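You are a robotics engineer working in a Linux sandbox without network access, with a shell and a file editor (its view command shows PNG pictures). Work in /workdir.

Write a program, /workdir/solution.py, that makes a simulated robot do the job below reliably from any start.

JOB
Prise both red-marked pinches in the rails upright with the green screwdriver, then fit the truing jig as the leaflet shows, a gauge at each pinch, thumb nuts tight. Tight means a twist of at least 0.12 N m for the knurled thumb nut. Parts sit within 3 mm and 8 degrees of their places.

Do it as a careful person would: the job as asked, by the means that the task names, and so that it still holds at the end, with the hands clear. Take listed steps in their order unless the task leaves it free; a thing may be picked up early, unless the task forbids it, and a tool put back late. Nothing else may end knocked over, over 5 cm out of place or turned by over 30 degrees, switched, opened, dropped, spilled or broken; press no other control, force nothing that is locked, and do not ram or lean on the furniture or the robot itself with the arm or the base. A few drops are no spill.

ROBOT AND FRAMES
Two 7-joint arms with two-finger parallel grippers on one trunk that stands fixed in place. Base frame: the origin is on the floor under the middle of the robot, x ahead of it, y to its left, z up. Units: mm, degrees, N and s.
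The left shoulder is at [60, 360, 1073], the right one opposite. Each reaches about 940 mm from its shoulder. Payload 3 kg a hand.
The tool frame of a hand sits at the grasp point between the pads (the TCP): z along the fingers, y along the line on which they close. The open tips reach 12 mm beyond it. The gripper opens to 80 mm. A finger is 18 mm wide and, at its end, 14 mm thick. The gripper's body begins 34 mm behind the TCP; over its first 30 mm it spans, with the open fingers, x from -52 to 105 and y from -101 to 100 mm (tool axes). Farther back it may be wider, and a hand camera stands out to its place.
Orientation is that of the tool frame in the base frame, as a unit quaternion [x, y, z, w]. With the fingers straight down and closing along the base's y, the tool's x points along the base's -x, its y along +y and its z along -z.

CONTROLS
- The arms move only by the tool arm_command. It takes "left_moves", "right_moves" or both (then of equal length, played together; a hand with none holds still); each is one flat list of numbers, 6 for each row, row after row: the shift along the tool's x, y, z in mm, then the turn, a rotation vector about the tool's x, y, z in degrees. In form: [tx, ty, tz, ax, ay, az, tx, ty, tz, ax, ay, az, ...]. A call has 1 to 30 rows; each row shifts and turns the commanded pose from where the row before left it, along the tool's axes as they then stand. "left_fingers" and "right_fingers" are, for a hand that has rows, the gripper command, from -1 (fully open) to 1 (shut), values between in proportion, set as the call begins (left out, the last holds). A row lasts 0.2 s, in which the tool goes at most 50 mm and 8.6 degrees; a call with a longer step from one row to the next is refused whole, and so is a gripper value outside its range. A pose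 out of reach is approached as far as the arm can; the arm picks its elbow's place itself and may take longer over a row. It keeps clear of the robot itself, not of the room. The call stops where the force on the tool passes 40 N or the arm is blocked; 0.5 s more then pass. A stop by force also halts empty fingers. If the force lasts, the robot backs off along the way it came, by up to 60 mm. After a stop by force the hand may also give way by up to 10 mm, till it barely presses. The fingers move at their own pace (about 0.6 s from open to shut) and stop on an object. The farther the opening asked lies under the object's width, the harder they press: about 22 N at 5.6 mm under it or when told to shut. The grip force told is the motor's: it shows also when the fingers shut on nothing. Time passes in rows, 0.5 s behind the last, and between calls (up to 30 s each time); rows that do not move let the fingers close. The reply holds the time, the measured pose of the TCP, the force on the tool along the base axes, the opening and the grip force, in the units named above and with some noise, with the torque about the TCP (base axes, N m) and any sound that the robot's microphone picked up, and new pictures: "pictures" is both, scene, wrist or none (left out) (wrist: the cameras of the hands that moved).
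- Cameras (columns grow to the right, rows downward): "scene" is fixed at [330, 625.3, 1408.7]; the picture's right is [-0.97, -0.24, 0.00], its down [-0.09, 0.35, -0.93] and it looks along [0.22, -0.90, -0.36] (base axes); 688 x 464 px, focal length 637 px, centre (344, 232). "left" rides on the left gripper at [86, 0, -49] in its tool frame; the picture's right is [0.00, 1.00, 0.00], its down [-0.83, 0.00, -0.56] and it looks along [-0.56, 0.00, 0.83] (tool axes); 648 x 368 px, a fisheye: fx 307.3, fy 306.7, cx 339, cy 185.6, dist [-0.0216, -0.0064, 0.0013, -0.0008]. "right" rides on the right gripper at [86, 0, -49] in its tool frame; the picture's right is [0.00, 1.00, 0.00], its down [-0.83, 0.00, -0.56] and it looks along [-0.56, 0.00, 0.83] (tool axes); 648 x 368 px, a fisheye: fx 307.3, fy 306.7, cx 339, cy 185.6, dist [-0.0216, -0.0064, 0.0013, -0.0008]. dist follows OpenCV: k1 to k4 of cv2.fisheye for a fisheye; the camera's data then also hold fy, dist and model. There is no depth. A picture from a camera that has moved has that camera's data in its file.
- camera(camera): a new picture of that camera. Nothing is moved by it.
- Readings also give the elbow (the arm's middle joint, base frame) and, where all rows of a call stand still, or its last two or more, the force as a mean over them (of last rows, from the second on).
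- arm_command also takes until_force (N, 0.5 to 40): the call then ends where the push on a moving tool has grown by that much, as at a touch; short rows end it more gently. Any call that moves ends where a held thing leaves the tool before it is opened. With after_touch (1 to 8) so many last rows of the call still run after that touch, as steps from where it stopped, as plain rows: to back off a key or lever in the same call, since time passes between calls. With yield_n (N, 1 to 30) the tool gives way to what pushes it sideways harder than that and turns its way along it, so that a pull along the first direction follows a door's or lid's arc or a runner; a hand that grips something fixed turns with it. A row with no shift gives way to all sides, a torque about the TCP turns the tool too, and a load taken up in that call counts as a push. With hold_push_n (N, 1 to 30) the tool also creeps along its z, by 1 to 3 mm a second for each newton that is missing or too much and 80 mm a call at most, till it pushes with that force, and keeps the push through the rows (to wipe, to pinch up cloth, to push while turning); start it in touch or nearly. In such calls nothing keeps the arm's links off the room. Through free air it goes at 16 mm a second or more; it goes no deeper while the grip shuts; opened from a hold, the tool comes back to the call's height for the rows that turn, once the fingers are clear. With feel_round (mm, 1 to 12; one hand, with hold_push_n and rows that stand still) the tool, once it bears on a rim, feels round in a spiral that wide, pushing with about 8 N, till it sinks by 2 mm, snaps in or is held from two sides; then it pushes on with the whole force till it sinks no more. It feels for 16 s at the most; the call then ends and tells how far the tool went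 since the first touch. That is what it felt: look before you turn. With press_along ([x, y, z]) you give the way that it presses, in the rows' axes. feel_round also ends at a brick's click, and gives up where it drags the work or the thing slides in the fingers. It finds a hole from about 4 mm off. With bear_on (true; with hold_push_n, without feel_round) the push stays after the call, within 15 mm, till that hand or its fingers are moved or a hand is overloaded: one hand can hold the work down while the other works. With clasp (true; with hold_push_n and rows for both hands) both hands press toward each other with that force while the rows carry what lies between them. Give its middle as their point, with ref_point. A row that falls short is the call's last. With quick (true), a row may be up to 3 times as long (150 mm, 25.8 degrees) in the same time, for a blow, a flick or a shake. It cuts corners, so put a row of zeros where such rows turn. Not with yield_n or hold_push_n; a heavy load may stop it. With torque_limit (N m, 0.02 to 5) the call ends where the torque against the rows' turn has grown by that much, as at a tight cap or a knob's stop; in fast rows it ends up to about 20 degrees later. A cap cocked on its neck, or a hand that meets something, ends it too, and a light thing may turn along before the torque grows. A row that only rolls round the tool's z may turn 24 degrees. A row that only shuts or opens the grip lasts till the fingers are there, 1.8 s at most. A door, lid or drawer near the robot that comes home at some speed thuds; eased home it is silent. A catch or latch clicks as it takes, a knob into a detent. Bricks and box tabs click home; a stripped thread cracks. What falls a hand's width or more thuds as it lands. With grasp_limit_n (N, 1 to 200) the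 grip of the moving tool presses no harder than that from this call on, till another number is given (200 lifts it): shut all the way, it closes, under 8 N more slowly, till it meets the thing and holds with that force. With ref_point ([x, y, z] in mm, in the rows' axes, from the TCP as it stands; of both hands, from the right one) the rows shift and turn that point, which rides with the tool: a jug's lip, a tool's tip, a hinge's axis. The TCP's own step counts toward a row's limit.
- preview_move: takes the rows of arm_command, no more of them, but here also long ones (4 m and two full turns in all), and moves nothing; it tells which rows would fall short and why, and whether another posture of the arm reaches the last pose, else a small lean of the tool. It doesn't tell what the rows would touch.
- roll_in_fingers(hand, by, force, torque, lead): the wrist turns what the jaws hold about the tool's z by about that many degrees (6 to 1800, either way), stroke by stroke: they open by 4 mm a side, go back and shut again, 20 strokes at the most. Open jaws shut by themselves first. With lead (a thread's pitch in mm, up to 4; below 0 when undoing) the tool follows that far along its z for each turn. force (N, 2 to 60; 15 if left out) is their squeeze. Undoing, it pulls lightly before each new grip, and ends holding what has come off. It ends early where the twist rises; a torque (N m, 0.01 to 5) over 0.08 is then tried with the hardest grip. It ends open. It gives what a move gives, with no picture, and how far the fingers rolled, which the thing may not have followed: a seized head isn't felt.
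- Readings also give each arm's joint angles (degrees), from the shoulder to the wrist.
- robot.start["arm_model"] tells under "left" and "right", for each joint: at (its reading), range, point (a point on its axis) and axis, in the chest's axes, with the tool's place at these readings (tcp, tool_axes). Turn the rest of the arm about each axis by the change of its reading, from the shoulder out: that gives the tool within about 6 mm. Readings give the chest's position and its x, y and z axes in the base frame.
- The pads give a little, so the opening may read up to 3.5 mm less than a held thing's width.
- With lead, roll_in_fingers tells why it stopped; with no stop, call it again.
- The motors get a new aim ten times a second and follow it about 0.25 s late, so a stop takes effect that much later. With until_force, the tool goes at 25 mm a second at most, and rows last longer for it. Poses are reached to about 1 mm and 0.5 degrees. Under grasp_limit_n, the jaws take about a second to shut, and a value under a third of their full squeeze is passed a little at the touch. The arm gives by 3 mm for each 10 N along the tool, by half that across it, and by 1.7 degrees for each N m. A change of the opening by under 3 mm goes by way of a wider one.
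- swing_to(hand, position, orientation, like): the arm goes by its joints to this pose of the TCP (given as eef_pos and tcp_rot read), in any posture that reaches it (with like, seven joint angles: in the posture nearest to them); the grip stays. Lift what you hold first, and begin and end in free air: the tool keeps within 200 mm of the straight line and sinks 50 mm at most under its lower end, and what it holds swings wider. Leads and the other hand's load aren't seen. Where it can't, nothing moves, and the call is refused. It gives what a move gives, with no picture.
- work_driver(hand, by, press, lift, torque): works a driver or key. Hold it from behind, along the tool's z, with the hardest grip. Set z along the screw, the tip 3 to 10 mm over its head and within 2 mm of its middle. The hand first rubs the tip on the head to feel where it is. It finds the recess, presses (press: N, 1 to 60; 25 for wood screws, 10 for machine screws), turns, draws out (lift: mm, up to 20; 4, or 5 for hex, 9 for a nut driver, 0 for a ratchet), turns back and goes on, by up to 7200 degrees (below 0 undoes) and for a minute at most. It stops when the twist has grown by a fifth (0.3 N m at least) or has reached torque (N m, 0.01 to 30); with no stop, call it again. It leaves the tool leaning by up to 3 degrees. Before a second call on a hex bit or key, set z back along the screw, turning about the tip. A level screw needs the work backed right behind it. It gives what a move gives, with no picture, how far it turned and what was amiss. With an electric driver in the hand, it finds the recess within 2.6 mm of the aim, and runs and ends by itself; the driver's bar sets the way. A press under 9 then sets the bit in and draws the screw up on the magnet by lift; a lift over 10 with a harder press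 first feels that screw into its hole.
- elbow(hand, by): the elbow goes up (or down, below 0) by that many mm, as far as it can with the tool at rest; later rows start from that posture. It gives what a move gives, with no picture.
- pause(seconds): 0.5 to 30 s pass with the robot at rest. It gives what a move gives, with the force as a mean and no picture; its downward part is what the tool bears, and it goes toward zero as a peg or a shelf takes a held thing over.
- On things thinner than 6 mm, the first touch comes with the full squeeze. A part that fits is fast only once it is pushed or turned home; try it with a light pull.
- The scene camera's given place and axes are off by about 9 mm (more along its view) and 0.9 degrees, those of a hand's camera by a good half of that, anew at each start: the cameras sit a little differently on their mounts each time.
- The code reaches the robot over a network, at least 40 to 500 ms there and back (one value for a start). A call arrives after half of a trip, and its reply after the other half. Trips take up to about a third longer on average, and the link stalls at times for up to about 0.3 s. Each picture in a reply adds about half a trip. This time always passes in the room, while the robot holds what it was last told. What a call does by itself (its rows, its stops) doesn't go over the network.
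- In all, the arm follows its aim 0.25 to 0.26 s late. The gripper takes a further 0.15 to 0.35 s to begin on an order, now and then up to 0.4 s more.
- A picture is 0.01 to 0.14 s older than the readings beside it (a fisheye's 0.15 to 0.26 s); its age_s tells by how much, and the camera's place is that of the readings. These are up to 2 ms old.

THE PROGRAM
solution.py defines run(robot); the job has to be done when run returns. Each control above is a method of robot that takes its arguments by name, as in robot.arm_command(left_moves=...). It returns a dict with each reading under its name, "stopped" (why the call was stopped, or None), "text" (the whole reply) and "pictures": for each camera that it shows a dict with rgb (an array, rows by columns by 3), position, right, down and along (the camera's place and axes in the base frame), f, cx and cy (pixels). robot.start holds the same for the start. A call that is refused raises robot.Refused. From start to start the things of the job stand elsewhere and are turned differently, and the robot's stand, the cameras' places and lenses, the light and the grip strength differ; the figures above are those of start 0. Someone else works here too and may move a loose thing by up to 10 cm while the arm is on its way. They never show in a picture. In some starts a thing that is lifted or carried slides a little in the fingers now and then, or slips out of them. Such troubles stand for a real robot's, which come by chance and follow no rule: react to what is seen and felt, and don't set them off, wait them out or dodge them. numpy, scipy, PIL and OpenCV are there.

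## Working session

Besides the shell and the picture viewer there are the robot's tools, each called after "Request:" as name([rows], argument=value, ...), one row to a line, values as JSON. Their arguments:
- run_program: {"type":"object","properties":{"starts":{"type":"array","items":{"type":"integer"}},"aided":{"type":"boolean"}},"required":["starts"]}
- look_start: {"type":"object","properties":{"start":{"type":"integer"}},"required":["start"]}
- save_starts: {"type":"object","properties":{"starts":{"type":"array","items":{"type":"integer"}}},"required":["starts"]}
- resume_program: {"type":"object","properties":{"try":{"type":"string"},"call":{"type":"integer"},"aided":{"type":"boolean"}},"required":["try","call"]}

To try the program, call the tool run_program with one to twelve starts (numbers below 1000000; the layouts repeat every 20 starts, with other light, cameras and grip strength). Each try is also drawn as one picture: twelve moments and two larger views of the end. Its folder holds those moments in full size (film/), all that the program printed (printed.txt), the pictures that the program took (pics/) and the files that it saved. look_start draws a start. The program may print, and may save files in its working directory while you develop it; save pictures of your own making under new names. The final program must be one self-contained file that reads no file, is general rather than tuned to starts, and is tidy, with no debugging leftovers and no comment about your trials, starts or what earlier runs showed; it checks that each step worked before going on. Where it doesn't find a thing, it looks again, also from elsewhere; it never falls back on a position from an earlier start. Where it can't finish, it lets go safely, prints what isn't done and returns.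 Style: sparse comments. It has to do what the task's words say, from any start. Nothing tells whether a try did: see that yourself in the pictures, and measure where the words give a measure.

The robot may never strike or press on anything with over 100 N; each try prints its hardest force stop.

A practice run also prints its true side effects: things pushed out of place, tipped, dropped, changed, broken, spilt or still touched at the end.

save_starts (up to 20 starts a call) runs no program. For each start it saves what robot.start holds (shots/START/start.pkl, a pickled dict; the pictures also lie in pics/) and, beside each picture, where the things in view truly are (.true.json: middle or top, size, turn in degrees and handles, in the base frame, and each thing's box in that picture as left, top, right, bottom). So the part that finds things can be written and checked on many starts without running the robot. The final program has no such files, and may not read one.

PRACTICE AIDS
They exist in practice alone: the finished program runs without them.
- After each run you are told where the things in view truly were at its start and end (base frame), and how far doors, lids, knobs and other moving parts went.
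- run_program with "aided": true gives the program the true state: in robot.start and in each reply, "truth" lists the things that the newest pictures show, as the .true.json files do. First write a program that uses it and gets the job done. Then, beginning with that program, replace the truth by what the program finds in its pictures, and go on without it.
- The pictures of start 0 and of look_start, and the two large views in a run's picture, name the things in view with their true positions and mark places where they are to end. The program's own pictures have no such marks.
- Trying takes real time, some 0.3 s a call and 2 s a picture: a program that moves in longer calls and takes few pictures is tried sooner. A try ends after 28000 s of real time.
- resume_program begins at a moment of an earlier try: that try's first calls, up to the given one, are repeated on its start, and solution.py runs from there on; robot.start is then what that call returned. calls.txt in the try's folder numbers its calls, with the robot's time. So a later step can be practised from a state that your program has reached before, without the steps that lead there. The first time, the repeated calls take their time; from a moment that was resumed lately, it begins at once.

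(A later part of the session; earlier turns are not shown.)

```bash
cd /workdir; cat src/a_base.py src/b_shot.py src/c_space.py src/d_arm.py
```

```text
"""Prises both pinches in the rails upright and fits the truing jig."""
import collections
import copy
import itertools
import math

import cv2
import numpy as np
from scipy.optimize import least_squares
from scipy.spatial import cKDTree
from scipy.spatial.transform import Rotation

X, Y, Z = np.eye(3)
DOWN = np.diag([-1.0, 1.0, -1.0])
LENS = np.array([86.0, 0.0, -49.0])
GAZE = np.array([-0.5629, 0.0, 0.8266])


class Trouble(Exception):
    pass


def turn(axis, degrees):
    return Rotation.from_rotvec(np.radians(degrees) * np.asarray(axis, float)).as_matrix()


def turn_vector(R):
    return np.degrees(Rotation.from_matrix(R).as_rotvec())


def unit(v):
    return v / (np.linalg.norm(v, axis=-1, keepdims=True) + 1e-12)


def swing(a, b):
    """The shortest rotation that takes direction a to direction b."""
    c = np.cross(a, b)
    return turn(unit(c), math.degrees(math.atan2(np.linalg.norm(c), a @ b)))


def heading(v):
    return math.degrees(math.atan2(v[1], v[0]))


def slope(axis):
    return math.degrees(math.acos(min(1.0, abs(axis[2]))))


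def grid(*axes):
    return np.stack(np.meshgrid(*axes, indexing='ij'), -1).reshape(-1, len(axes))


def steps(a, b, step):
    return np.linspace(a, b, int(math.ceil(abs(b - a) / step)) + 1)


def spokes(count):
    a = np.arange(count) * 2 * np.pi / count
    return np.c_[np.cos(a), np.sin(a), np.zeros(count)]


class Pose:
    def __init__(self, p, R=None):
        self.p = np.array(p, float)
        self.R = np.eye(3) if R is None else np.array(R, float)

    def __call__(self, points):
        return np.asarray(points, float) @ self.R.T + self.p

    def __matmul__(self, other):
        return Pose(self(other.p), self.R @ other.R)

    def inverse(self):
        return Pose(-self.p @ self.R, self.R.T)

    def local(self, points):
        return (np.asarray(points, float) - self.p) @ self.R

    def shifted(self, d):
        return Pose(self.p + d, self.R)

    def swung(self, Q, about):
        return Pose(about + Q @ (self.p - about), Q @ self.R)


def flat_pose(x, y, z, yaw):
    return Pose([x, y, z], turn(Z, yaw))


def hand_turn(yaw, pitch=0.0):
    """Fingers down; at yaw 0 the camera is on the robot's side, and pitch lifts it."""
    return turn(Z, yaw) @ turn(Y, pitch) @ DOWN


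# ---------------------------------------------------------------- pictures

def ramp(v, a, b):
    return np.clip((v - a) / (b - a), 0, 1)


def band(v, a, b, c, d):
    return ramp(v, a, b) * ramp(v, d, c)


# How well hue, saturation and value fit each colour.
COLOURS = {
    'red': lambda h, s, v: ramp(np.abs((h + 178) % 360 - 180), 22, 14) * ramp(s, 0.22, 0.38) * ramp(v, 25, 45),
    'brass': lambda h, s, v: np.maximum(band(h, 22, 30, 58, 68) * ramp(s + v / 1300, 0.64, 0.73) * ramp(v, 15, 30),
                                        0.6 * ramp(v, 205, 220) * np.maximum(ramp(s, 0.15, 0.1), ramp(h, 46, 52))),
    'wood': lambda h, s, v: band(h, 15, 25, 48, 58) * band(s, 0.12, 0.25, 0.68, 0.85) * ramp(v, 40, 70),
    'green': lambda h, s, v: band(h, 65, 85, 160, 180) * ramp(s, 0.1, 0.22) * ramp(v, 12, 25),
    'blue': lambda h, s, v: band(h, 185, 200, 230, 245) * ramp(s, 0.18, 0.32) * ramp(v, 25, 45),
    'white': lambda h, s, v: ramp(s, 0.38, 0.26) * ramp(v, 70, 120),
    'steel': lambda h, s, v: ramp(s, 0.75, 0.55) * ramp(v, 25, 60),
    'black': lambda h, s, v: ramp(s * v, 34, 18) * ramp(v, 170, 120),
}


def sample(image, uv):
    flat = np.asarray(uv, np.float32).reshape(-1, 2)
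    padded = np.zeros((len(flat) // 512 + 1, 512, 2), np.float32)
    padded.reshape(-1, 2)[:len(flat)] = flat
    values = cv2.remap(image, padded, None, cv2.INTER_LINEAR).reshape(-1, *image.shape[2:])
    return values[:len(flat)].reshape(np.shape(uv)[:-1] + image.shape[2:]).astype(np.float32)


def long_lines(edges, half=30):
    c, s = cv2.split(edges)
    least, lines = np.maximum(0.2, 0.85 * np.hypot(c, s)), np.zeros(c.shape, np.uint8)
    for a in np.radians(np.arange(0, 180, 5)):
        along = cv2.dilate(np.uint8(c * math.cos(2 * a) + s * math.sin(2 * a) > least), np.ones((3, 3), np.uint8))
        x, y = round(-half * math.sin(a)), round(half * math.cos(a))
        line = cv2.line(np.zeros((2 * half + 1,) * 2, np.uint8), (half - x, half - y), (half + x, half + y), 1)
        lines |= cv2.morphologyEx(along, cv2.MORPH_OPEN, line, borderValue=0)
    return lines


class Shot:
    """A picture of a hand's camera."""

    def __init__(self, data, arm):
        self.arm, self.lens, self.rgb = arm, data, np.asarray(data['rgb'], np.uint8)
        self.tool, self.opening = arm.tool, arm.opening
        axes = Rotation.from_matrix(np.array([data['right'], data['down'], data['along']]).T)
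        self.given = Pose(data['position'], axes.as_matrix())
        self.remount()

    def mounted(self, mount):
        return self.given @ Pose(mount[:3], turn(mount[3:], 1))

    def remount(self):
        c = self.lens
        self.eye, self.maps = self.mounted(self.arm.mount), {}
        self.open = np.zeros(self.rgb.shape[:2], np.uint8)
        cv2.circle(self.open, (round(c['cx']), round(c['cy'])), round(1.03 * c['f']), 1, -1)
        self.open[[0, -1]] = self.open[:, [0, -1]] = 0
        for (low, high), side in itertools.product(FINGER, (-1, 1)):
            P = box_points(np.array(low) - 1.0, np.array(high) + 1.0, 9) + Y * self.opening / 2
            outline = self.project(self.tool(P * [1, side, 1]))
            cv2.fillConvexPoly(self.open, cv2.convexHull(outline.astype(np.int32)), 0)

    def project(self, points, eye=None):
        return self.pixels((eye or self.eye).local(points))

    def pixels(self, Q):
        c, k = self.lens, [float(v) for v in self.lens['dist']]
        r = np.sqrt(Q[..., 0] ** 2 + Q[..., 1] ** 2 + 1e-9)
        t = np.arctan2(r, Q[..., 2])
        t2 = np.minimum(t * t, 2.0)
        s = t * (1 + t2 * (k[0] + t2 * (k[1] + t2 * (k[2] + t2 * k[3])))) / r
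        return np.stack([c['cx'] + c['f'] * s * Q[..., 0], c['cy'] + c['fy'] * s * Q[..., 1]], -1)

    def shows(self, points):
        return sample(self.open, self.project(points)) > 0

    def worth(self, points):
        """How good a view this is of the points: near, from above, and not hidden by the fingers."""
        ray = self.eye.p - points
        distance = np.linalg.norm(ray, axis=-1)
        return self.shows(points) * ramp(ray[..., 2] / distance, 0.5, 0.9) * (200 / distance) ** 2

    def plan(self, image, frame, xs, ys, z=0.0):
        """The image as seen square on to a plane of the frame; rows follow x."""
        return sample(image, self.project(frame(grid(xs, ys, [z]))).reshape(len(xs), len(ys), 2))

    def colour(self, name):
        if name not in self.maps:
            hsv = cv2.cvtColor(cv2.GaussianBlur(self.rgb * self.arm.balance, (0, 0), 0.6), cv2.COLOR_RGB2HSV)
            self.maps[name] = np.uint8(255 * COLOURS[name](*cv2.split(hsv)) * self.open)
        return self.maps[name]

    def slopes(self, blur):
        image = np.log(cv2.GaussianBlur(self.rgb.mean(2, np.float32), (0, 0), blur) + 12)
        return np.hypot(cv2.Scharr(image, -1, 1, 0), cv2.Scharr(image, -1, 0, 1)) / 32

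    def detail(self):
        """Where the edges are neither soft, like a shadow's, nor long and straight."""
        if 'detail' not in self.maps:
            sharp = ramp(cv2.dilate(self.slopes(0.7), np.ones((3, 3), np.uint8)) / (self.slopes(3) + 1e-4), 1.4, 2.0)
            self.maps['detail'] = sharp * self.open * (1 - long_lines(self.edges()))
        return self.maps['detail']

    def clutter(self):
        if 'clutter' not in self.maps:
            strong = ramp(self.slopes(1), 0.02, 0.05) * cv2.erode(self.detail(), np.ones((5, 5), np.uint8))
            self.maps['clutter'] = cv2.GaussianBlur(strong, (0, 0), 7)
        return self.maps['clutter']

    def edges(self, blur=0, curved=False):
        """Edges of any contrast, as the cosine and sine of twice their normal's angle; if curved, without long lines."""
        if (blur, curved) not in self.maps:
            if blur:
                edges = cv2.GaussianBlur(self.edges(0, curved), (0, 0), blur) * math.hypot(1, blur)
            elif curved:
                edges = self.edges() * self.detail()[..., None]
            else:
                image = cv2.GaussianBlur(self.rgb.astype(np.float32), (0, 0), 0.7)
                gx, gy = cv2.Scharr(image, -1, 1, 0) / 32, cv2.Scharr(image, -1, 0, 1) / 32
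                xx, xy, yy = (gx * gx).mean(2), (gx * gy).mean(2), (gy * gy).mean(2)
                level = cv2.dilate(xx + yy, np.ones((5, 5), np.uint8)) + (0.6 + 0.012 * image.mean(2)) ** 2
                edges = np.dstack([xx - yy, 2 * xy]) * (self.open / level)[..., None]
            self.maps[blur, curved] = edges
        return self.maps[blur, curved]


# ---------------------------------------------------------------- free space

def box_points(low, high, step):
    P = grid(*[steps(a, b, step) for a, b in zip(low, high)])
    return P[((P == low) | (P == high)).any(1)]


def drum_points(radius, low, high, step=2.5):
    return np.vstack([spokes(int(2 * np.pi * r / step) + 4) * r + Z * z for z in steps(low, high, step)
                      for r in (steps(radius, 1, step) if z in (low, high) else [radius])])


def box_distance(P, low, high):
    q = np.maximum(low - P, P - high)
    return np.linalg.norm(np.maximum(q, 0), axis=-1) + np.minimum(q.max(-1), 0)


# The hand as boxes in the tool frame; a finger's y counts from its pad.
FINGER = np.array([([-9, 0, -6], [9, 14, 12]), ([-10, 0, -16], [10, 20, -6]), ([-10.5, 0, -36], [10.5, 27, -16])])
BODY = np.array([([-33, -101, -100], [33, 101, -34]), ([-52, -45, -100], [33, 45, -45]),
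                 ([33, -12, -100], [75, 12, -45]), ([62, -20, -75], [84, 20, -35]), ([62, -20, -75], [97, 20, -44]),
                 ([62, -20, -75], [105, 20, -55]), ([-50, -55, -270], [55, 55, -100])], float)
CORNERS = grid([0, 1], [0, 1], [0, 1])


def finger_boxes(opening, closed=None):
    """The room that the fingers sweep between the two openings."""
    boxes = FINGER + np.outer([opening if closed is None else closed, opening], Y) / 2
    return np.vstack([boxes, np.sort(boxes * [1, -1, 1], axis=1)])


class Space:
    """Points on the obstacles, over a floor and left of a wall."""

    def __init__(self, points, floor, wall):
        self.points, self.floor, self.wall = points, floor, wall

    def within(self, low, high):
        P = self.points
        for k in (2, 1, 0):
            P = P[(P[:, k] > low[k]) & (P[:, k] < high[k])]
        return Space(P, self.floor, self.wall)

    def gap(self, pose, boxes, limit):
        """How far the boxes, set at the pose, stay from everything, up to the limit."""
        ends = pose(boxes[:, CORNERS, [0, 1, 2]].reshape(-1, 3))
        low, high = ends.min(0), ends.max(0)
        P = pose.local(self.within(low - limit, high + limit).points)
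        return min(low[2] - self.floor, low[1] - self.wall, *[box_distance(P, *box).min(initial=limit) for box in boxes])

    def finger_gap(self, tool, boxes):
        """Like gap, but the tips may come nearer to what is under them than to what is beside them."""
        below = self.gap(tool, boxes, 6)
        return min(4 * below, self.gap(tool.shifted(4 * Z), boxes, 6)) if below > 0 else below

    def line_gap(self, a, b, limit):
        P = self.within(np.minimum(a, b) - limit, np.maximum(a, b) + limit).points - a
        along = np.clip(P @ (b - a) / ((b - a) @ (b - a)), 0, 1)
        return np.linalg.norm(P - np.outer(along, b - a), axis=1).min(initial=limit)


# ---------------------------------------------------------------- arms

STILL = np.zeros(6)


class Arm:
    """One arm. Its load is the Part that it holds, with the pose in the tool frame."""

    def __init__(self, robot, side):
        self.robot, self.side = robot, side
        self.sign = 1 if side == 'left' else -1
        self.reading = robot.start
        self.model = {name: np.array(value) for name, value in robot.start['arm_model'][side].items()}
        self.chest = Pose(robot.start['chest position'])
        self.shoulder = self.chest(self.model['point'][0])
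        self.mount, self.balance = np.zeros(6), np.ones(3, np.float32)
        self.rest = Pose(self.shoulder + [270, 20 * self.sign, 227], DOWN)
        self.posture = list(self.reading[side + '_joint angles'])
        self.load, self.askew = None, False

    def read(self, name):
        return np.array(self.reading[self.side + '_' + name], float)

    @property
    def tool(self):
        return Pose(self.read('eef_pos'), Rotation.from_quat(self.read('tcp_rot')).as_matrix())

    @property
    def opening(self):
        return float(self.read('opening'))

    @property
    def held(self):
        return self.tool @ self.load.pose

    def holding_at(self, pose):
        return pose @ self.load.pose.inverse()

    def split(self, tool):
        """A pose as place, lean and yaw, the yaw wound as the last joint allows; and that joint's middle yaw."""
        lean = swing(-Z, tool.R[:, 2])
        yaw = heading(-(lean.T @ tool.R)[:, 0])
        middle = heading(tool.p - 207 * tool.R[:, 2] - self.shoulder) - 45 * self.sign
        return np.r_[tool.p, turn_vector(lean), middle + (yaw - middle + 180) % 360 - 180], middle

    def strain(self, tool):
        """Near 0 for an easy pose, over 1 for one that the arm can hardly take."""
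        state, middle = self.split(tool)
        wrist = tool.local(self.shoulder) + 207 * Z
        reach = math.hypot(math.hypot(*wrist[:2]) - 88, wrist[2])
        return max((reach - 560) / 140, (330 - reach) / 110, (abs(state[6] - middle) - 105) / 45, 0)

    def effort(self, tool):
        """What it costs to go to the pose and to be there."""
        way = self.split(tool)[0] - self.split(self.tool)[0]
        return np.linalg.norm(way[:3]) / 300 + np.linalg.norm(way[3:]) / 120 + 3 * self.strain(tool) ** 2

    def forearm(self, tool):
        """About where the wrist and the middle of the forearm would be."""
        wrist = tool(88 * unit(tool.local(self.shoulder) * [1, 1, 0]) - 207 * Z)
        line = 0.56 * (self.shoulder - wrist)
        up = unit(np.cross(line, np.cross(Z, line))) * math.sqrt(max(0.0, 393 ** 2 - line @ line))
        return wrist, wrist + 0.6 * (line + up)

    def gap(self, space, tool, limit, opening=None):
        """How far the hand, its load and the forearm would stay from everything."""
        boxes = np.vstack([BODY, finger_boxes(self.opening if opening is None else opening)])
        wrist, middle = self.forearm(tool)
        gap = min(space.gap(tool, boxes, limit), space.line_gap(wrist, middle, 60 + limit) - 60, wrist[1] - space.wall - 100)
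        return min(gap, space.gap(tool @ self.load.pose, self.load.kind.boxes, limit)) if self.load else gap

    def linkage(self, angles):
        """The tool's pose, and each joint's place and axis, at these joint angles."""
        moved, places, axes = self.chest, [], []
        for point, axis, change in zip(self.model['point'], self.model['axis'], angles - self.model['at']):
            places.append(moved(point))
            axes.append(moved.R @ axis)
            moved = moved @ Pose([0, 0, 0]).swung(turn(axis, change), point)
        return moved @ Pose(self.model['tcp'], self.model['tool_axes'].T), np.array(places), np.array(axes)

    def manages(self, space, path):
        """Whether the joints stay in range and the links clear, when the joints turn as little as the path allows."""
        angles, (low, high) = self.read('joint angles'), self.model['range'].T
        slack = min(4, (angles - low).min() - 1, (high - angles).min() - 1)
        for goal in path:
            for _ in range(2):
                tool, places, axes = self.linkage(angles)
                jacobian = np.vstack([np.cross(axes, tool.p - places).T / 300, axes.T])
                miss = np.r_[np.degrees(goal.p - tool.p) / 300, turn_vector(goal.R @ tool.R.T)]
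                angles = angles + np.linalg.pinv(jacobian) @ miss
            elbow, wrist = places[3:5]
            if (angles < low + slack).any() or (angles > high - slack).any() or np.linalg.norm(miss) > 2:
                return False
            if min(elbow[1], wrist[1]) < space.wall + 95 or space.line_gap(wrist, (wrist + elbow) / 2, 60) < 60:
                return False
        return True

    def raise_elbow(self):
        """The elbow strays sideways from move to move; this brings it back up."""
        shoulder, _, _, elbow, wrist, _, _ = self.linkage(self.read('joint angles'))[1]
        if abs((elbow - shoulder) @ unit(np.cross(wrist - shoulder, Z))) > 60:
            self.reading = self.robot.elbow(hand=self.side, by=200)
            note('elbow', self.side, elbow, self.read('elbow'), self.read('joint angles'), self.reading['stopped'])

    def swing_to_rest(self):
        try:
            self.reading = self.robot.swing_to(hand=self.side, position=self.rest.p.tolist(), like=self.posture,
                                               orientation=Rotation.from_matrix(self.rest.R).as_quat().tolist())
        except self.robot.Refused:
            return False
        return not self.reading['stopped']

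    def points(self):
        hand = [self.tool(box_points(*box, 15)) for box in np.vstack([BODY, finger_boxes(self.opening)])]
        ball = 55 * unit(box_points([-1, -1, -1], [1, 1, 1], 0.7))
        forearm = [p + ball for p in np.linspace(*self.linkage(self.read('joint angles'))[1][3:5], 8)]
        return np.vstack(hand + forearm + ([self.held(self.load.kind.cloud)] if self.load else []))

    def between(self, a, b, step=45.0, degrees=8.0):
        u, v = self.split(a)[0], self.split(b)[0]
        d = v - u
        n = math.ceil(max(np.linalg.norm(d[:3]) / step, 1.05 * np.linalg.norm(d[3:]) / degrees, 1e-3))
        states = [u + d * (i + 1) / n for i in range(n)]
        return [Pose(s[:3], turn(s[3:6], 1) @ turn(Z, s[6]) @ DOWN) for s in states]

    def through(self, stops, **pace):
        return [p for a, b in zip([self.tool] + stops, stops) for p in self.between(a, b, **pace)]

    def rows(self, poses):
        return [np.r_[a.local(b.p), turn_vector(a.R.T @ b.R)] for a, b in zip([self.tool] + poses, poses)]

    def command(self, rows, **options):
        options[self.side + '_moves'] = [float(v) for row in rows for v in row]
        self.reading = self.robot.arm_command(**options)
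        return self.reading['stopped']

    def follow(self, stops, still=2, step=45.0, degrees=8.0, **options):
        """Moves through the stops in straight lines, dwelling at corners; returns why it ended early, if it did."""
        poses = self.through([stop for stop in stops for _ in range(2)][:-1], step=step, degrees=degrees)
        while len(poses) + still > 30:
            count = min(30, len(poses) - 1)
            if self.command(self.rows(poses[:count]), **options):
                return self.reading['stopped']
            poses = self.between(self.tool, poses[count], step, degrees) + poses[count + 1:]
        return self.command(self.rows(poses) + [STILL] * still, **options)

    def settle(self, tool, within=0.6):
        """Goes to a nearby pose, and corrects until it is there; tells whether it touched nothing."""
        for _ in range(5):
            miss, twist = self.tool.p - tool.p, np.linalg.norm(turn_vector(self.tool.R.T @ tool.R))
            if max(np.hypot(*miss[:2]), abs(miss[2]) / 2, twist) < within:
                break
            if self.follow([tool], step=5, degrees=4, until_force=8):
                return False
        return True

    def probe(self, tool, force=4):
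        """Goes gently toward the pose; tells whether it touched something on the way."""
        return bool(self.follow([tool], still=1, step=4, until_force=force))

    def press(self, force, direction, rows=(STILL,) * 6, **options):
        return self.command(rows, hold_push_n=force, press_along=[float(v) for v in direction @ self.tool.R], **options)

    def grip(self, opening):
        self.command([STILL] * 5, **{self.side + '_fingers': float(np.clip(1 - opening / 40, -1, 1))})
        return self.opening

    def reaches(self, stops):
        rows = self.rows(self.through(stops, step=150, degrees=30)[:30])
        reply = self.robot.preview_move(**{self.side + '_moves': [float(v) for row in rows for v in row]})
        return not any('would fall short' in key for key in reply)

    def shoot(self):
        return Shot(self.robot.camera(camera=self.side)['pictures'][self.side], self)
```

```bash
cd /workdir; cat src/e_cal.py src/f_shape.py src/g_things.py
```

```text
# ---------------------------------------------------------------- calibration

STRIPES = grid([-25, 25], [-85, 85], [0])


def yellowness(shot):
    return shot.rgb @ np.float32([0.5, 0.5, -1])


def stripe_spots(shot, plate):
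    """Pairs of a stripe's middle on the plate and its pixel, for the stripes in plain view."""
    xs, ys = steps(-55, 55, 0.5), steps(-135, 135, 0.5)
    r, g, b = np.moveaxis(shot.plan(shot.rgb, plate, xs, ys), -1, 0)
    mask = ((r + g) / 2 - b > 0.13 * (r + g + b) + 8) & (g > 0.68 * r)
    _, _, stats, middles = cv2.connectedComponentsWithStats(mask.astype(np.uint8))
    for (_, _, length, width, area), (column, row) in zip(stats[1:], middles[1:]):
        spot = np.array([xs[0] + row / 2, ys[0] + column / 2, 0])
        stripe = STRIPES[np.argmin(np.linalg.norm(STRIPES - spot, axis=1))]
        if 68 < length < 96 and width < 24 and 600 < area < 1400:
            yield stripe, shot.project(plate(spot))


def stripe_edges(spread):
    along = [[s * (3 + spread), t, 0, s, 0, 0] for s in (-1, 1) for t in np.linspace(-17, 17, 7)]
    ends = [[t, s * (20 + spread), 0, 0, s, 0] for s in (-1, 1) for t in (-1.5, 0, 1.5)]
    edges = np.array(along + ends)
    return (STRIPES[:, None] + edges[:, :3]).reshape(-1, 3), np.tile(edges[:, 3:], (4, 1))


def measure_stripes(shot, plate):
    """Where the stripes' edges truly lie in the picture: which were seen, pixels and normals."""
    P, N = stripe_edges(0)
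    uv = shot.project(plate(P))
    t = unit(shot.project(plate(P + 0.1 * np.cross(N, Z))) - uv)
    n = np.c_[t[:, 1], -t[:, 0]]
    n *= np.sign(((shot.project(plate(P + 0.1 * N)) - uv) * n).sum(1))[:, None]
    across = uv[:, None] + np.linspace(-3.5, 3.5, 29)[:, None] * n[:, None]
    v = sample(yellowness(shot), across)
    inner, outer = v[:, :3].mean(1), v[:, -3:].mean(1)
    shift = ((v.mean(1) - outer) / np.maximum(inner - outer, 1) - 0.5) * 7.25
    seen = (inner > 35) & (outer < -0.06 * inner) & (np.abs(shift) < 2) & shot.shows(plate(P))
    return seen, uv + n * shift[:, None], n


def calibrate(shots, plate):
    """Fits the cameras' mounts and the plate's pose to the plate's yellow stripes."""
    arms = list(dict.fromkeys(s.arm for s in shots))
    x = np.r_[plate.p, heading(plate.R[:, 0]), 0, np.concatenate([a.mount for a in arms])]

    def seen_at(x, shot, points):
        mount = x[5:].reshape(-1, 6)[arms.index(shot.arm)]
        return shot.project(flat_pose(*x[:4])(points), shot.mounted(mount))

    def spot_errors(x):
        return [seen_at(x, s, stripe) - uv for s, stripe, uv in found]

    def edge_errors(x):
        P = stripe_edges(x[4])[0]
        return [((seen_at(x, s, P) - uv) * n).sum(1)[seen] for s, seen, uv, n in found]

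    for errors in (spot_errors, spot_errors, edge_errors, edge_errors):
        if errors is spot_errors:
            found = [(s, *pair) for s in shots for pair in stripe_spots(s, plate)]
        else:
            found = [(s, *measure_stripes(s, plate)) for s in shots]
        prior = np.r_[0, 0, 0, 0, 1, np.tile([0.03] * 3 + [0.5] * 3, len(arms))]
        fit = least_squares(lambda x: np.concatenate(errors(x) + [x * prior]), x, loss='soft_l1', f_scale=0.3)
        x, plate = fit.x, flat_pose(*fit.x[:4])
        for arm, mount in zip(arms, x[5:].reshape(-1, 6)):
            arm.mount = mount
        for shot in shots:
            shot.remount()
    views = [sum(s.arm is arm and seen.sum() > 15 for s, seen, _, _ in found) for arm in arms]
    return plate, min(views) >= 4 and np.median(np.abs(fit.fun)) < 0.3


def balance_colours(arm, shots, plate):
    """Takes the colour cast out of an arm's pictures, by the grey of the mat round the plate."""
    mat = plate(grid([-120, -95, -70, 70], steps(-140, 140, 10), [-12]))
    shots = [shot for shot in shots if shot.arm is arm]
    seen = np.vstack([sample(shot.rgb, shot.project(mat[shot.worth(mat) > 0])) for shot in shots]) + 1
    arm.balance = np.float32(np.median(seen.mean(1, keepdims=True) / seen, 0))
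    for shot in shots:
        shot.maps = {}


# ---------------------------------------------------------------- shapes and their fit to pictures

class Shape:
    """Samples of a thing's edges (point, tangent, two face normals, rounded) and coloured faces.

    outline names a colour that must end at the thing's outline; a curved thing isn't matched to long lines.
    """

    def __init__(self, outline=None, curved=False):
        self.lines = np.zeros((0, 13), np.float32)
        self.faces, self.outline, self.curved = {}, outline, curved

    def line(self, P, T, A, B, rounded=False):
        rows = np.hstack([*np.broadcast_arrays(P, T, A, B), np.full((len(P), 1), rounded)])
        self.lines = np.vstack([self.lines, rows]).astype(np.float32)

    def face(self, colour, P, N, weight=1.0):
        rows = np.hstack([*np.broadcast_arrays(P, N), np.full((len(P), 1), weight)])
        self.faces[colour] = np.vstack([self.faces.get(colour, rows[:0]), rows]).astype(np.float32)

    def circle(self, radius, z, up, count, middle=(0, 0), outer=False):
        out = spokes(count)
        self.line(out * radius + [*middle, z], np.cross(Z, out), Z * up, out if outer else Z * up)

    def drum(self, radius, low, high, count, colour, bevel=0.0):
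        out = spokes(count)
        for z, up in ((low, -1), (high, 1)):
            self.circle(radius - bevel, z, up, count, outer=True)
        for z in (0.7 * low + 0.3 * high, 0.3 * low + 0.7 * high):
            self.line(out * radius + Z * z, Z, out @ turn(Z, 180 / count), out @ turn(Z, -180 / count), True)
        self.face(colour, out[::2] * radius + Z * (low + high) / 2, out[::2])

    def box(self, low, high, step, colour, hidden=None, paint=None):
        """A box, less its side whose normal is hidden; paint is the spacing of its colour samples."""
        bounds, E = np.array([low, high], float), np.eye(3)
        inner = lambda k, gap: (lambda v: (v[1:] + v[:-1]) / 2)(steps(*bounds[:, k], gap))
        sides = [(k, s, E[k] * (2 * s - 1)) for k in range(3) for s in (0, 1)]
        sides = [side for side in sides if hidden is None or side[2] @ hidden < 1]
        for (i, s, A), (j, t, B) in itertools.combinations(sides, 2):
            if i != j:
                k = 3 - i - j
                self.line(E[i] * bounds[s, i] + E[j] * bounds[t, j] + np.outer(inner(k, step), E[k]), E[k], A, B)
        for i, s, N in sides:
            self.face(colour, grid(*[[bounds[s, i]] if k == i else inner(k, paint or 2 * step) for k in range(3)]), N)

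    def fit(self, p, R, shots, blur=0):
        """For each pose, how well edges and colours agree with the shots, each from 0 to 1."""
        totals = np.zeros((6, len(p)))
        P, T, A, B, rounded = np.split(self.lines, [3, 6, 9, 12], axis=1)
        for shot in shots:
            Q = (shot.eye.R.T @ R).astype(np.float32)
            t = shot.eye.local(p).astype(np.float32)
            eye = -np.einsum('hi,hij->hj', t, Q)
            facing = lambda P, N: (eye @ N.T - (P * N).sum(1)) / np.linalg.norm(eye, axis=1, keepdims=True)
            moved = lambda V: (Q.reshape(-1, 3) @ V.T).reshape(len(p), 3, -1).transpose(0, 2, 1)
            a, b = facing(P, A), facing(P, B)
            plain = np.where(rounded.T > 0, a * b < 0, ramp(np.maximum(a, b), 0.03, 0.4))
            h, k = np.nonzero(plain)
            points = moved(P)[h, k] + t[h]
            uv = shot.pixels(points)
            dx, dy = (shot.pixels(points + 0.5 * moved(T)[h, k]) - uv).T
            c, s = sample(shot.edges(blur, self.curved), uv).T
            length = dx * dx + dy * dy + 1e-9
            weight = np.sqrt(length) * plain[h, k]
            totals[0] += np.bincount(h, weight * (c * (dy * dy - dx * dx) - 2 * s * dx * dy) / length, len(p))
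            totals[1] += np.bincount(h, weight, len(p))
            for colour, rows in self.faces.items():
                plain = ramp(facing(rows[:, :3], rows[:, 3:6]), 0, 0.6)
                h, k = np.nonzero(plain)
                value = sample(shot.colour(colour), shot.pixels(moved(rows[:, :3])[h, k] + t[h])) / 255
                weight = rows[k, 6] * plain[h, k]
                totals[2] += np.bincount(h, value * weight, len(p))
                totals[3] += np.bincount(h, np.maximum(weight, 0), len(p))
            if self.outline:
                h, k = np.nonzero(a * b < 0)
                value = sample(shot.colour(self.outline), shot.pixels(moved(P + 3.5 * unit(A + B))[h, k] + t[h])) / 255
                totals[4] += np.bincount(h, value, len(p))
                totals[5] += np.bincount(h, None, len(p))
        edge, inside, outside = totals[::2] / (totals[1::2] + 1e-6)
        return edge, inside - outside if self.faces else np.ones(len(p))

    def score(self, p, R, shots, blur=0):
        parts = [self.fit(p[i:i + 1500], R[i:i + 1500], shots, blur) for i in range(0, len(p), 1500)]
        edge, colour = np.hstack(parts)
        return edge + 0.6 * (colour - 1)

    def refine(self, pose, shots, spread, blurs=(2, 2, 1, 1, 1, 0, 0, 0, 0, 0), count=120, axes=np.eye(3)):
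        """Climbs from the pose to a better one; spread is the first step along and about each of the axes."""
        random = np.random.default_rng(0)
        mean, scatter = np.zeros(6), np.diag(np.square(spread, dtype=float))
        poses = lambda D: (pose.p + D[:, :3] @ axes.T, turn(D[:, 3:] @ axes.T, 1) @ pose.R)
        for blur in blurs:
            D = random.multivariate_normal(np.zeros(6), scatter, count)
            best = D[np.argsort(-self.score(*poses(mean + D), shots, blur))[:count // 8]]
            mean, scatter = mean + best.mean(0), 0.3 * scatter + 0.7 * best.T @ best / len(best)
        p, R = poses(mean[None])
        return self.score(p, R, shots)[0], Pose(p[0], R[0])

    def search(self, places, turns, shots, spread, tries=3, blur=2):
        """The best fit that grows from any of the places in any of the turns."""
        p, R = np.repeat(places, len(turns), 0), np.tile(turns, (len(places), 1, 1))
        scores = self.score(p, R, shots, blur).reshape(len(places), len(turns))
        starts = [Pose(places[scores[:, k].argmax()], turns[k]) for k in np.argsort(-scores.max(0))[:tries]]
        fits = [self.refine(s, shots, spread, (blur, 2, 1, 1, 0), 80) for s in starts]
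        return self.refine(max(fits, key=lambda f: f[0])[1], shots, np.array(spread) / 3, (1, 0, 0, 0, 0, 0))


def yaw_turns(angles):
    return np.array([turn(Z, a) for a in angles])


# ---------------------------------------------------------------- the things of the job
# The plate's frame has its origin on top of the plate, midway between the studs, and y along the rails.

MAT, WALL = -12.0, -580.0
RAIL_TOP = 17.5
STUD_TOP = 47.0
STUDS = np.array([[-23.0, 0, 0], [23.0, 0, 0]])
PINCH = 85.0
PITCH, TIGHT = 1.25, 0.2
BOARD = np.array([85.0, 68.0, 19.0])
TRAY = np.array([222.0, 332.0, 10.5])
POST = np.array([19.0, 19.0, 108.0])
DRIVER_LENGTH, SHAFT_LENGTH, HANDLE_MIDDLE = 205.0, 100.0, 155.0


def halo(shape, colour, half, z, gap, step):
    """Samples round a rectangle where its colour should have ended."""
    P = box_points([-half[0] - gap, -half[1] - gap, z], [half[0] + gap, half[1] + gap, z], step)
    shape.face(colour, P[(np.abs(P[:, :2]) > half[:2]).any(1)], Z, -1)


def plate_shape():
    shape = Shape()
    shape.box([-45, -140, MAT], [45, 140, 0], 25, 'blue', -Z, 300)
    shape.faces.clear()
    shape.face('blue', grid([-37, 37], steps(-130, 130, 20), [0]), Z)
    halo(shape, 'blue', np.array([45, 140]), MAT, 14, 30)
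    return shape


def board_shape():
    shape = Shape()
    shape.box(BOARD * [-1, -1, 0], BOARD, 12, 'wood', -Z, 25)
    halo(shape, 'wood', BOARD, BOARD[2], 20, 30)
    return shape


def tray_shape():
    shape = Shape()
    for k, s in itertools.product((0, 1), (-1, 1)):
        out, along = np.eye(3)[k] * s, np.eye(3)[1 - k]
        P = out * TRAY[k] + np.outer(steps(-TRAY[1 - k], TRAY[1 - k], 15), along)
        shape.line(P, along, -out, -out)
        shape.line(P + 8 * out + TRAY[2] * Z, along, Z, Z)
        shape.face('green', P + 4 * out + TRAY[2] * Z, Z)
    return shape


def leaflet_sheet(up, across):
    u = grid(up, across)
    return np.c_[u[:, 0] * 193 / 328, u[:, 1], u[:, 0] * 265 / 328]


def leaflet_shape():
    """The sheet on its easel; the origin is the middle of its foot."""
    shape, rise = Shape(), leaflet_sheet([1.0], [0.0])[0]
    front = np.cross(rise, Y)
    shape.line(leaflet_sheet([2.0], steps(-205, 205, 15)), Y, Z, Z)
    shape.line(leaflet_sheet(steps(10, 150, 15), [-210, 210]), rise, front, front)
    shape.face('white', leaflet_sheet([6.0], steps(-200, 200, 20)), front)
    shape.face('white', leaflet_sheet(steps(10, 130, 20), [-205, 205]), front)
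    shape.face('white', leaflet_sheet([0.0], steps(-200, 200, 20)) - 12 * X, Z, -1)
    shape.face('white', leaflet_sheet(steps(0, 40, 8), [-225, 225]), Z, -1)
    return shape


def stand_shape():
    """The stand with the screwdriver in it; the origin is on the mat."""
    shape = Shape()
    shape.box(POST * [-1, -1, 0] + 6 * Z, POST, 10, 'wood', -Z)
    shape.line(np.vstack([grid([30], steps(-25, 25, 10), [6]), grid([-30], steps(-25, 25, 10), [6])]), Y, Z, Z)
    shape.line(np.vstack([grid(steps(-25, 25, 10), [30], [6]), grid(steps(-25, 25, 10), [-30], [6])]), X, Z, Z)
    out = spokes(8) @ turn(Z, 22.5)
    for z in steps(148, 198, 8):
        shape.line(out * 15 + Z * z, Z, out @ turn(Z, 22.5), out @ turn(Z, -22.5), True)
    for z in (118, 138, 163, 188, 203):
        shape.face('green', spokes(8) * 10 + Z * z, spokes(8))
    return shape


def handle_shape():
    """The screwdriver's outline, however it is rolled; the origin is the middle of its handle."""
    shape, out = Shape('green'), spokes(16)
    for z in steps(12, 202, 7):
        radius = np.interp(z, [99, 100, 107, 120, 140, 195, 205], [3.5, 9, 12.5, 10.5, 14.5, 14.5, 10])
        shape.line(out * radius + Z * (z - HANDLE_MIDDLE), Z, out @ turn(Z, 11.25), out @ turn(Z, -11.25), True)
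    shape.circle(10, DRIVER_LENGTH - HANDLE_MIDDLE, 1, 16, outer=True)
    for z in steps(105, 201, 12):
        shape.face('green', spokes(8) * 9 + Z * (z - HANDLE_MIDDLE), spokes(8))
    return shape


class Kind:
    """A kind of part. Its frame lies in the middle of what the fingers grip, with z up when it is fitted."""

    def __init__(self, name, count, half, colour, least, hole=0.0, bevel=0.0):
        self.name, self.count, self.half, self.least = name, count, np.array(half, float), least
        self.round, self.boxes = half[0] == half[1], np.array([[-self.half, self.half]])
        self.shape = Shape(colour if colour in ('brass', 'red') else None, colour == 'black')
        x, y, z = half
        if self.round:
            self.shape.drum(x, -z, z, 24, colour, bevel)
            for up in (-1, 1):
                self.shape.circle(hole, z * up, up, 16)
            self.cloud = drum_points(x, -z, z)
        else:
            self.cloud = box_points(-self.half, self.half, 2.5)
        self.body = self.cloud

    def paint_ends(self, colour, radius):
        for up in (-1, 1):
            self.shape.face(colour, spokes(12) * radius + Z * up * self.half[2], Z * up)


def make_kinds():
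    spacer = Kind('spacer', 4, (10, 10, 4), 'black', 0.27, 6.0, 0.25)
    spacer.paint_ends('black', 8.1)

    nut = Kind('thumb nut', 2, (11, 11, 7.5), 'brass', 0.05, 4.5, 0.6)
    nut.paint_ends('brass', 7.7)

    roller = Kind('roller', 2, (17.5, 17.5, 5.5), 'steel', 0.2, 6.0)
    roller.paint_ends('red', 11.8)
    roller.paint_ends('red', 12.2)
    for radius, up in itertools.product((9.0, 14.0), (-1, 1)):
        roller.shape.circle(radius, 5.5 * up, up, 20)

    gauge = Kind('gauge', 2, (20, 8, 7), 'brass', 0.17)
    gauge.shape.box([-19.7, -7.7, -6.3], [19.7, 7.7, 7.1], 4, 'brass')
    tongue = Shape()
    tongue.box([-19.7, -2.8, -19.7], [19.7, 2.8, -7], 4, 'brass', Z)
    for rows in (tongue.lines[:, 6:9], tongue.lines[:, 9:12], tongue.faces['brass'][:, 3:6]):
        rows[:, 2] -= 0.8 * np.abs(rows[:, 1])
    gauge.shape.lines = np.vstack([gauge.shape.lines, tongue.lines])
    gauge.shape.face('brass', tongue.faces['brass'][:, :3], tongue.faces['brass'][:, 3:6])
    gauge.boxes = np.vstack([gauge.boxes, [([-20, -3, -20], [20, 3, -7])]])
    gauge.cloud = np.vstack([box_points(*box, 2.5) for box in gauge.boxes])

    bridge = Kind('bridge', 1, (36, 12, 4.5), 'red', 0.4)
    for up, side in itertools.product((-1, 1), (-1, 1)):
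        bridge.shape.line(grid(steps(-27, 27, 4), [12 * side], [4.5 * up]), X, Z * up, Y * side)
        bridge.shape.line(grid([36 * side], [-3, 0, 3], [4.5 * up]), Y, Z * up, X * side)
        bridge.shape.circle(4.4, 4.5 * up, up, 12, (23 * side, 0))
        bridge.shape.face('red', grid([-32, -14, -5, 5, 14, 32], [6 * side], [4.5 * up]), Z * up)
        bridge.shape.face('red', grid(up * np.array([6, 18]), [12 * side], [0]), Y * side)
    return spacer, roller, nut, gauge, bridge


def make_driver():
    """The screwdriver's frame lies at its tip, with z up the shaft and x across the blade."""
    driver = Kind('screwdriver', 1, (15, 15, DRIVER_LENGTH / 2), 'green', 0.3)
    driver.boxes = np.array([([-4, -4, 0], [4, 4, SHAFT_LENGTH]), ([-14, -14, SHAFT_LENGTH], [14, 14, DRIVER_LENGTH])])
    driver.cloud = np.vstack([box_points(*box, 3) for box in driver.boxes])
    driver.shape, out = Shape(), spokes(24)
    for z in steps(32, SHAFT_LENGTH - 5, 5):
        driver.shape.line(out * 3.5 + Z * z, Z, out @ turn(Z, 7.5), out @ turn(Z, -7.5), True)
    for x, y in grid([-1, 1], [-1, 1]):
        z = steps(1, 25, 2)
        edge = np.c_[np.full(len(z), 4 * x), y * (0.4 + z / 9), z]
        driver.shape.line(edge, unit(edge[1] - edge[0]), X * x, Y * y, True)
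    driver.shape.line(grid([-2.5, 0, 2.5], [0], [0]), X, Y, -Y)
    return driver


KINDS = SPACER, ROLLER, NUT, GAUGE, BRIDGE = make_kinds()
DRIVER, HANDLE = make_driver(), handle_shape()
FLIP = Pose([0, 0, 0], turn(X, 180))


class Part:
    """A part; if it is sided, its upper side is known, and its z points there."""

    def __init__(self, kind, pose, score=0.0):
        self.kind, self.pose, self.score = kind, pose, score
        self.sided, self.fitted, self.threaded = kind is GAUGE, False, False
        self.steady = self.misses = self.width = 0

    @property
    def up(self):
        return self.pose.R[:, 2] * (1 if self.sided or self.pose.R[2, 2] >= 0 else -1)

    @property
    def margin(self):
        return self.score - self.kind.least

    def points(self):
        return self.pose(self.kind.cloud)
```

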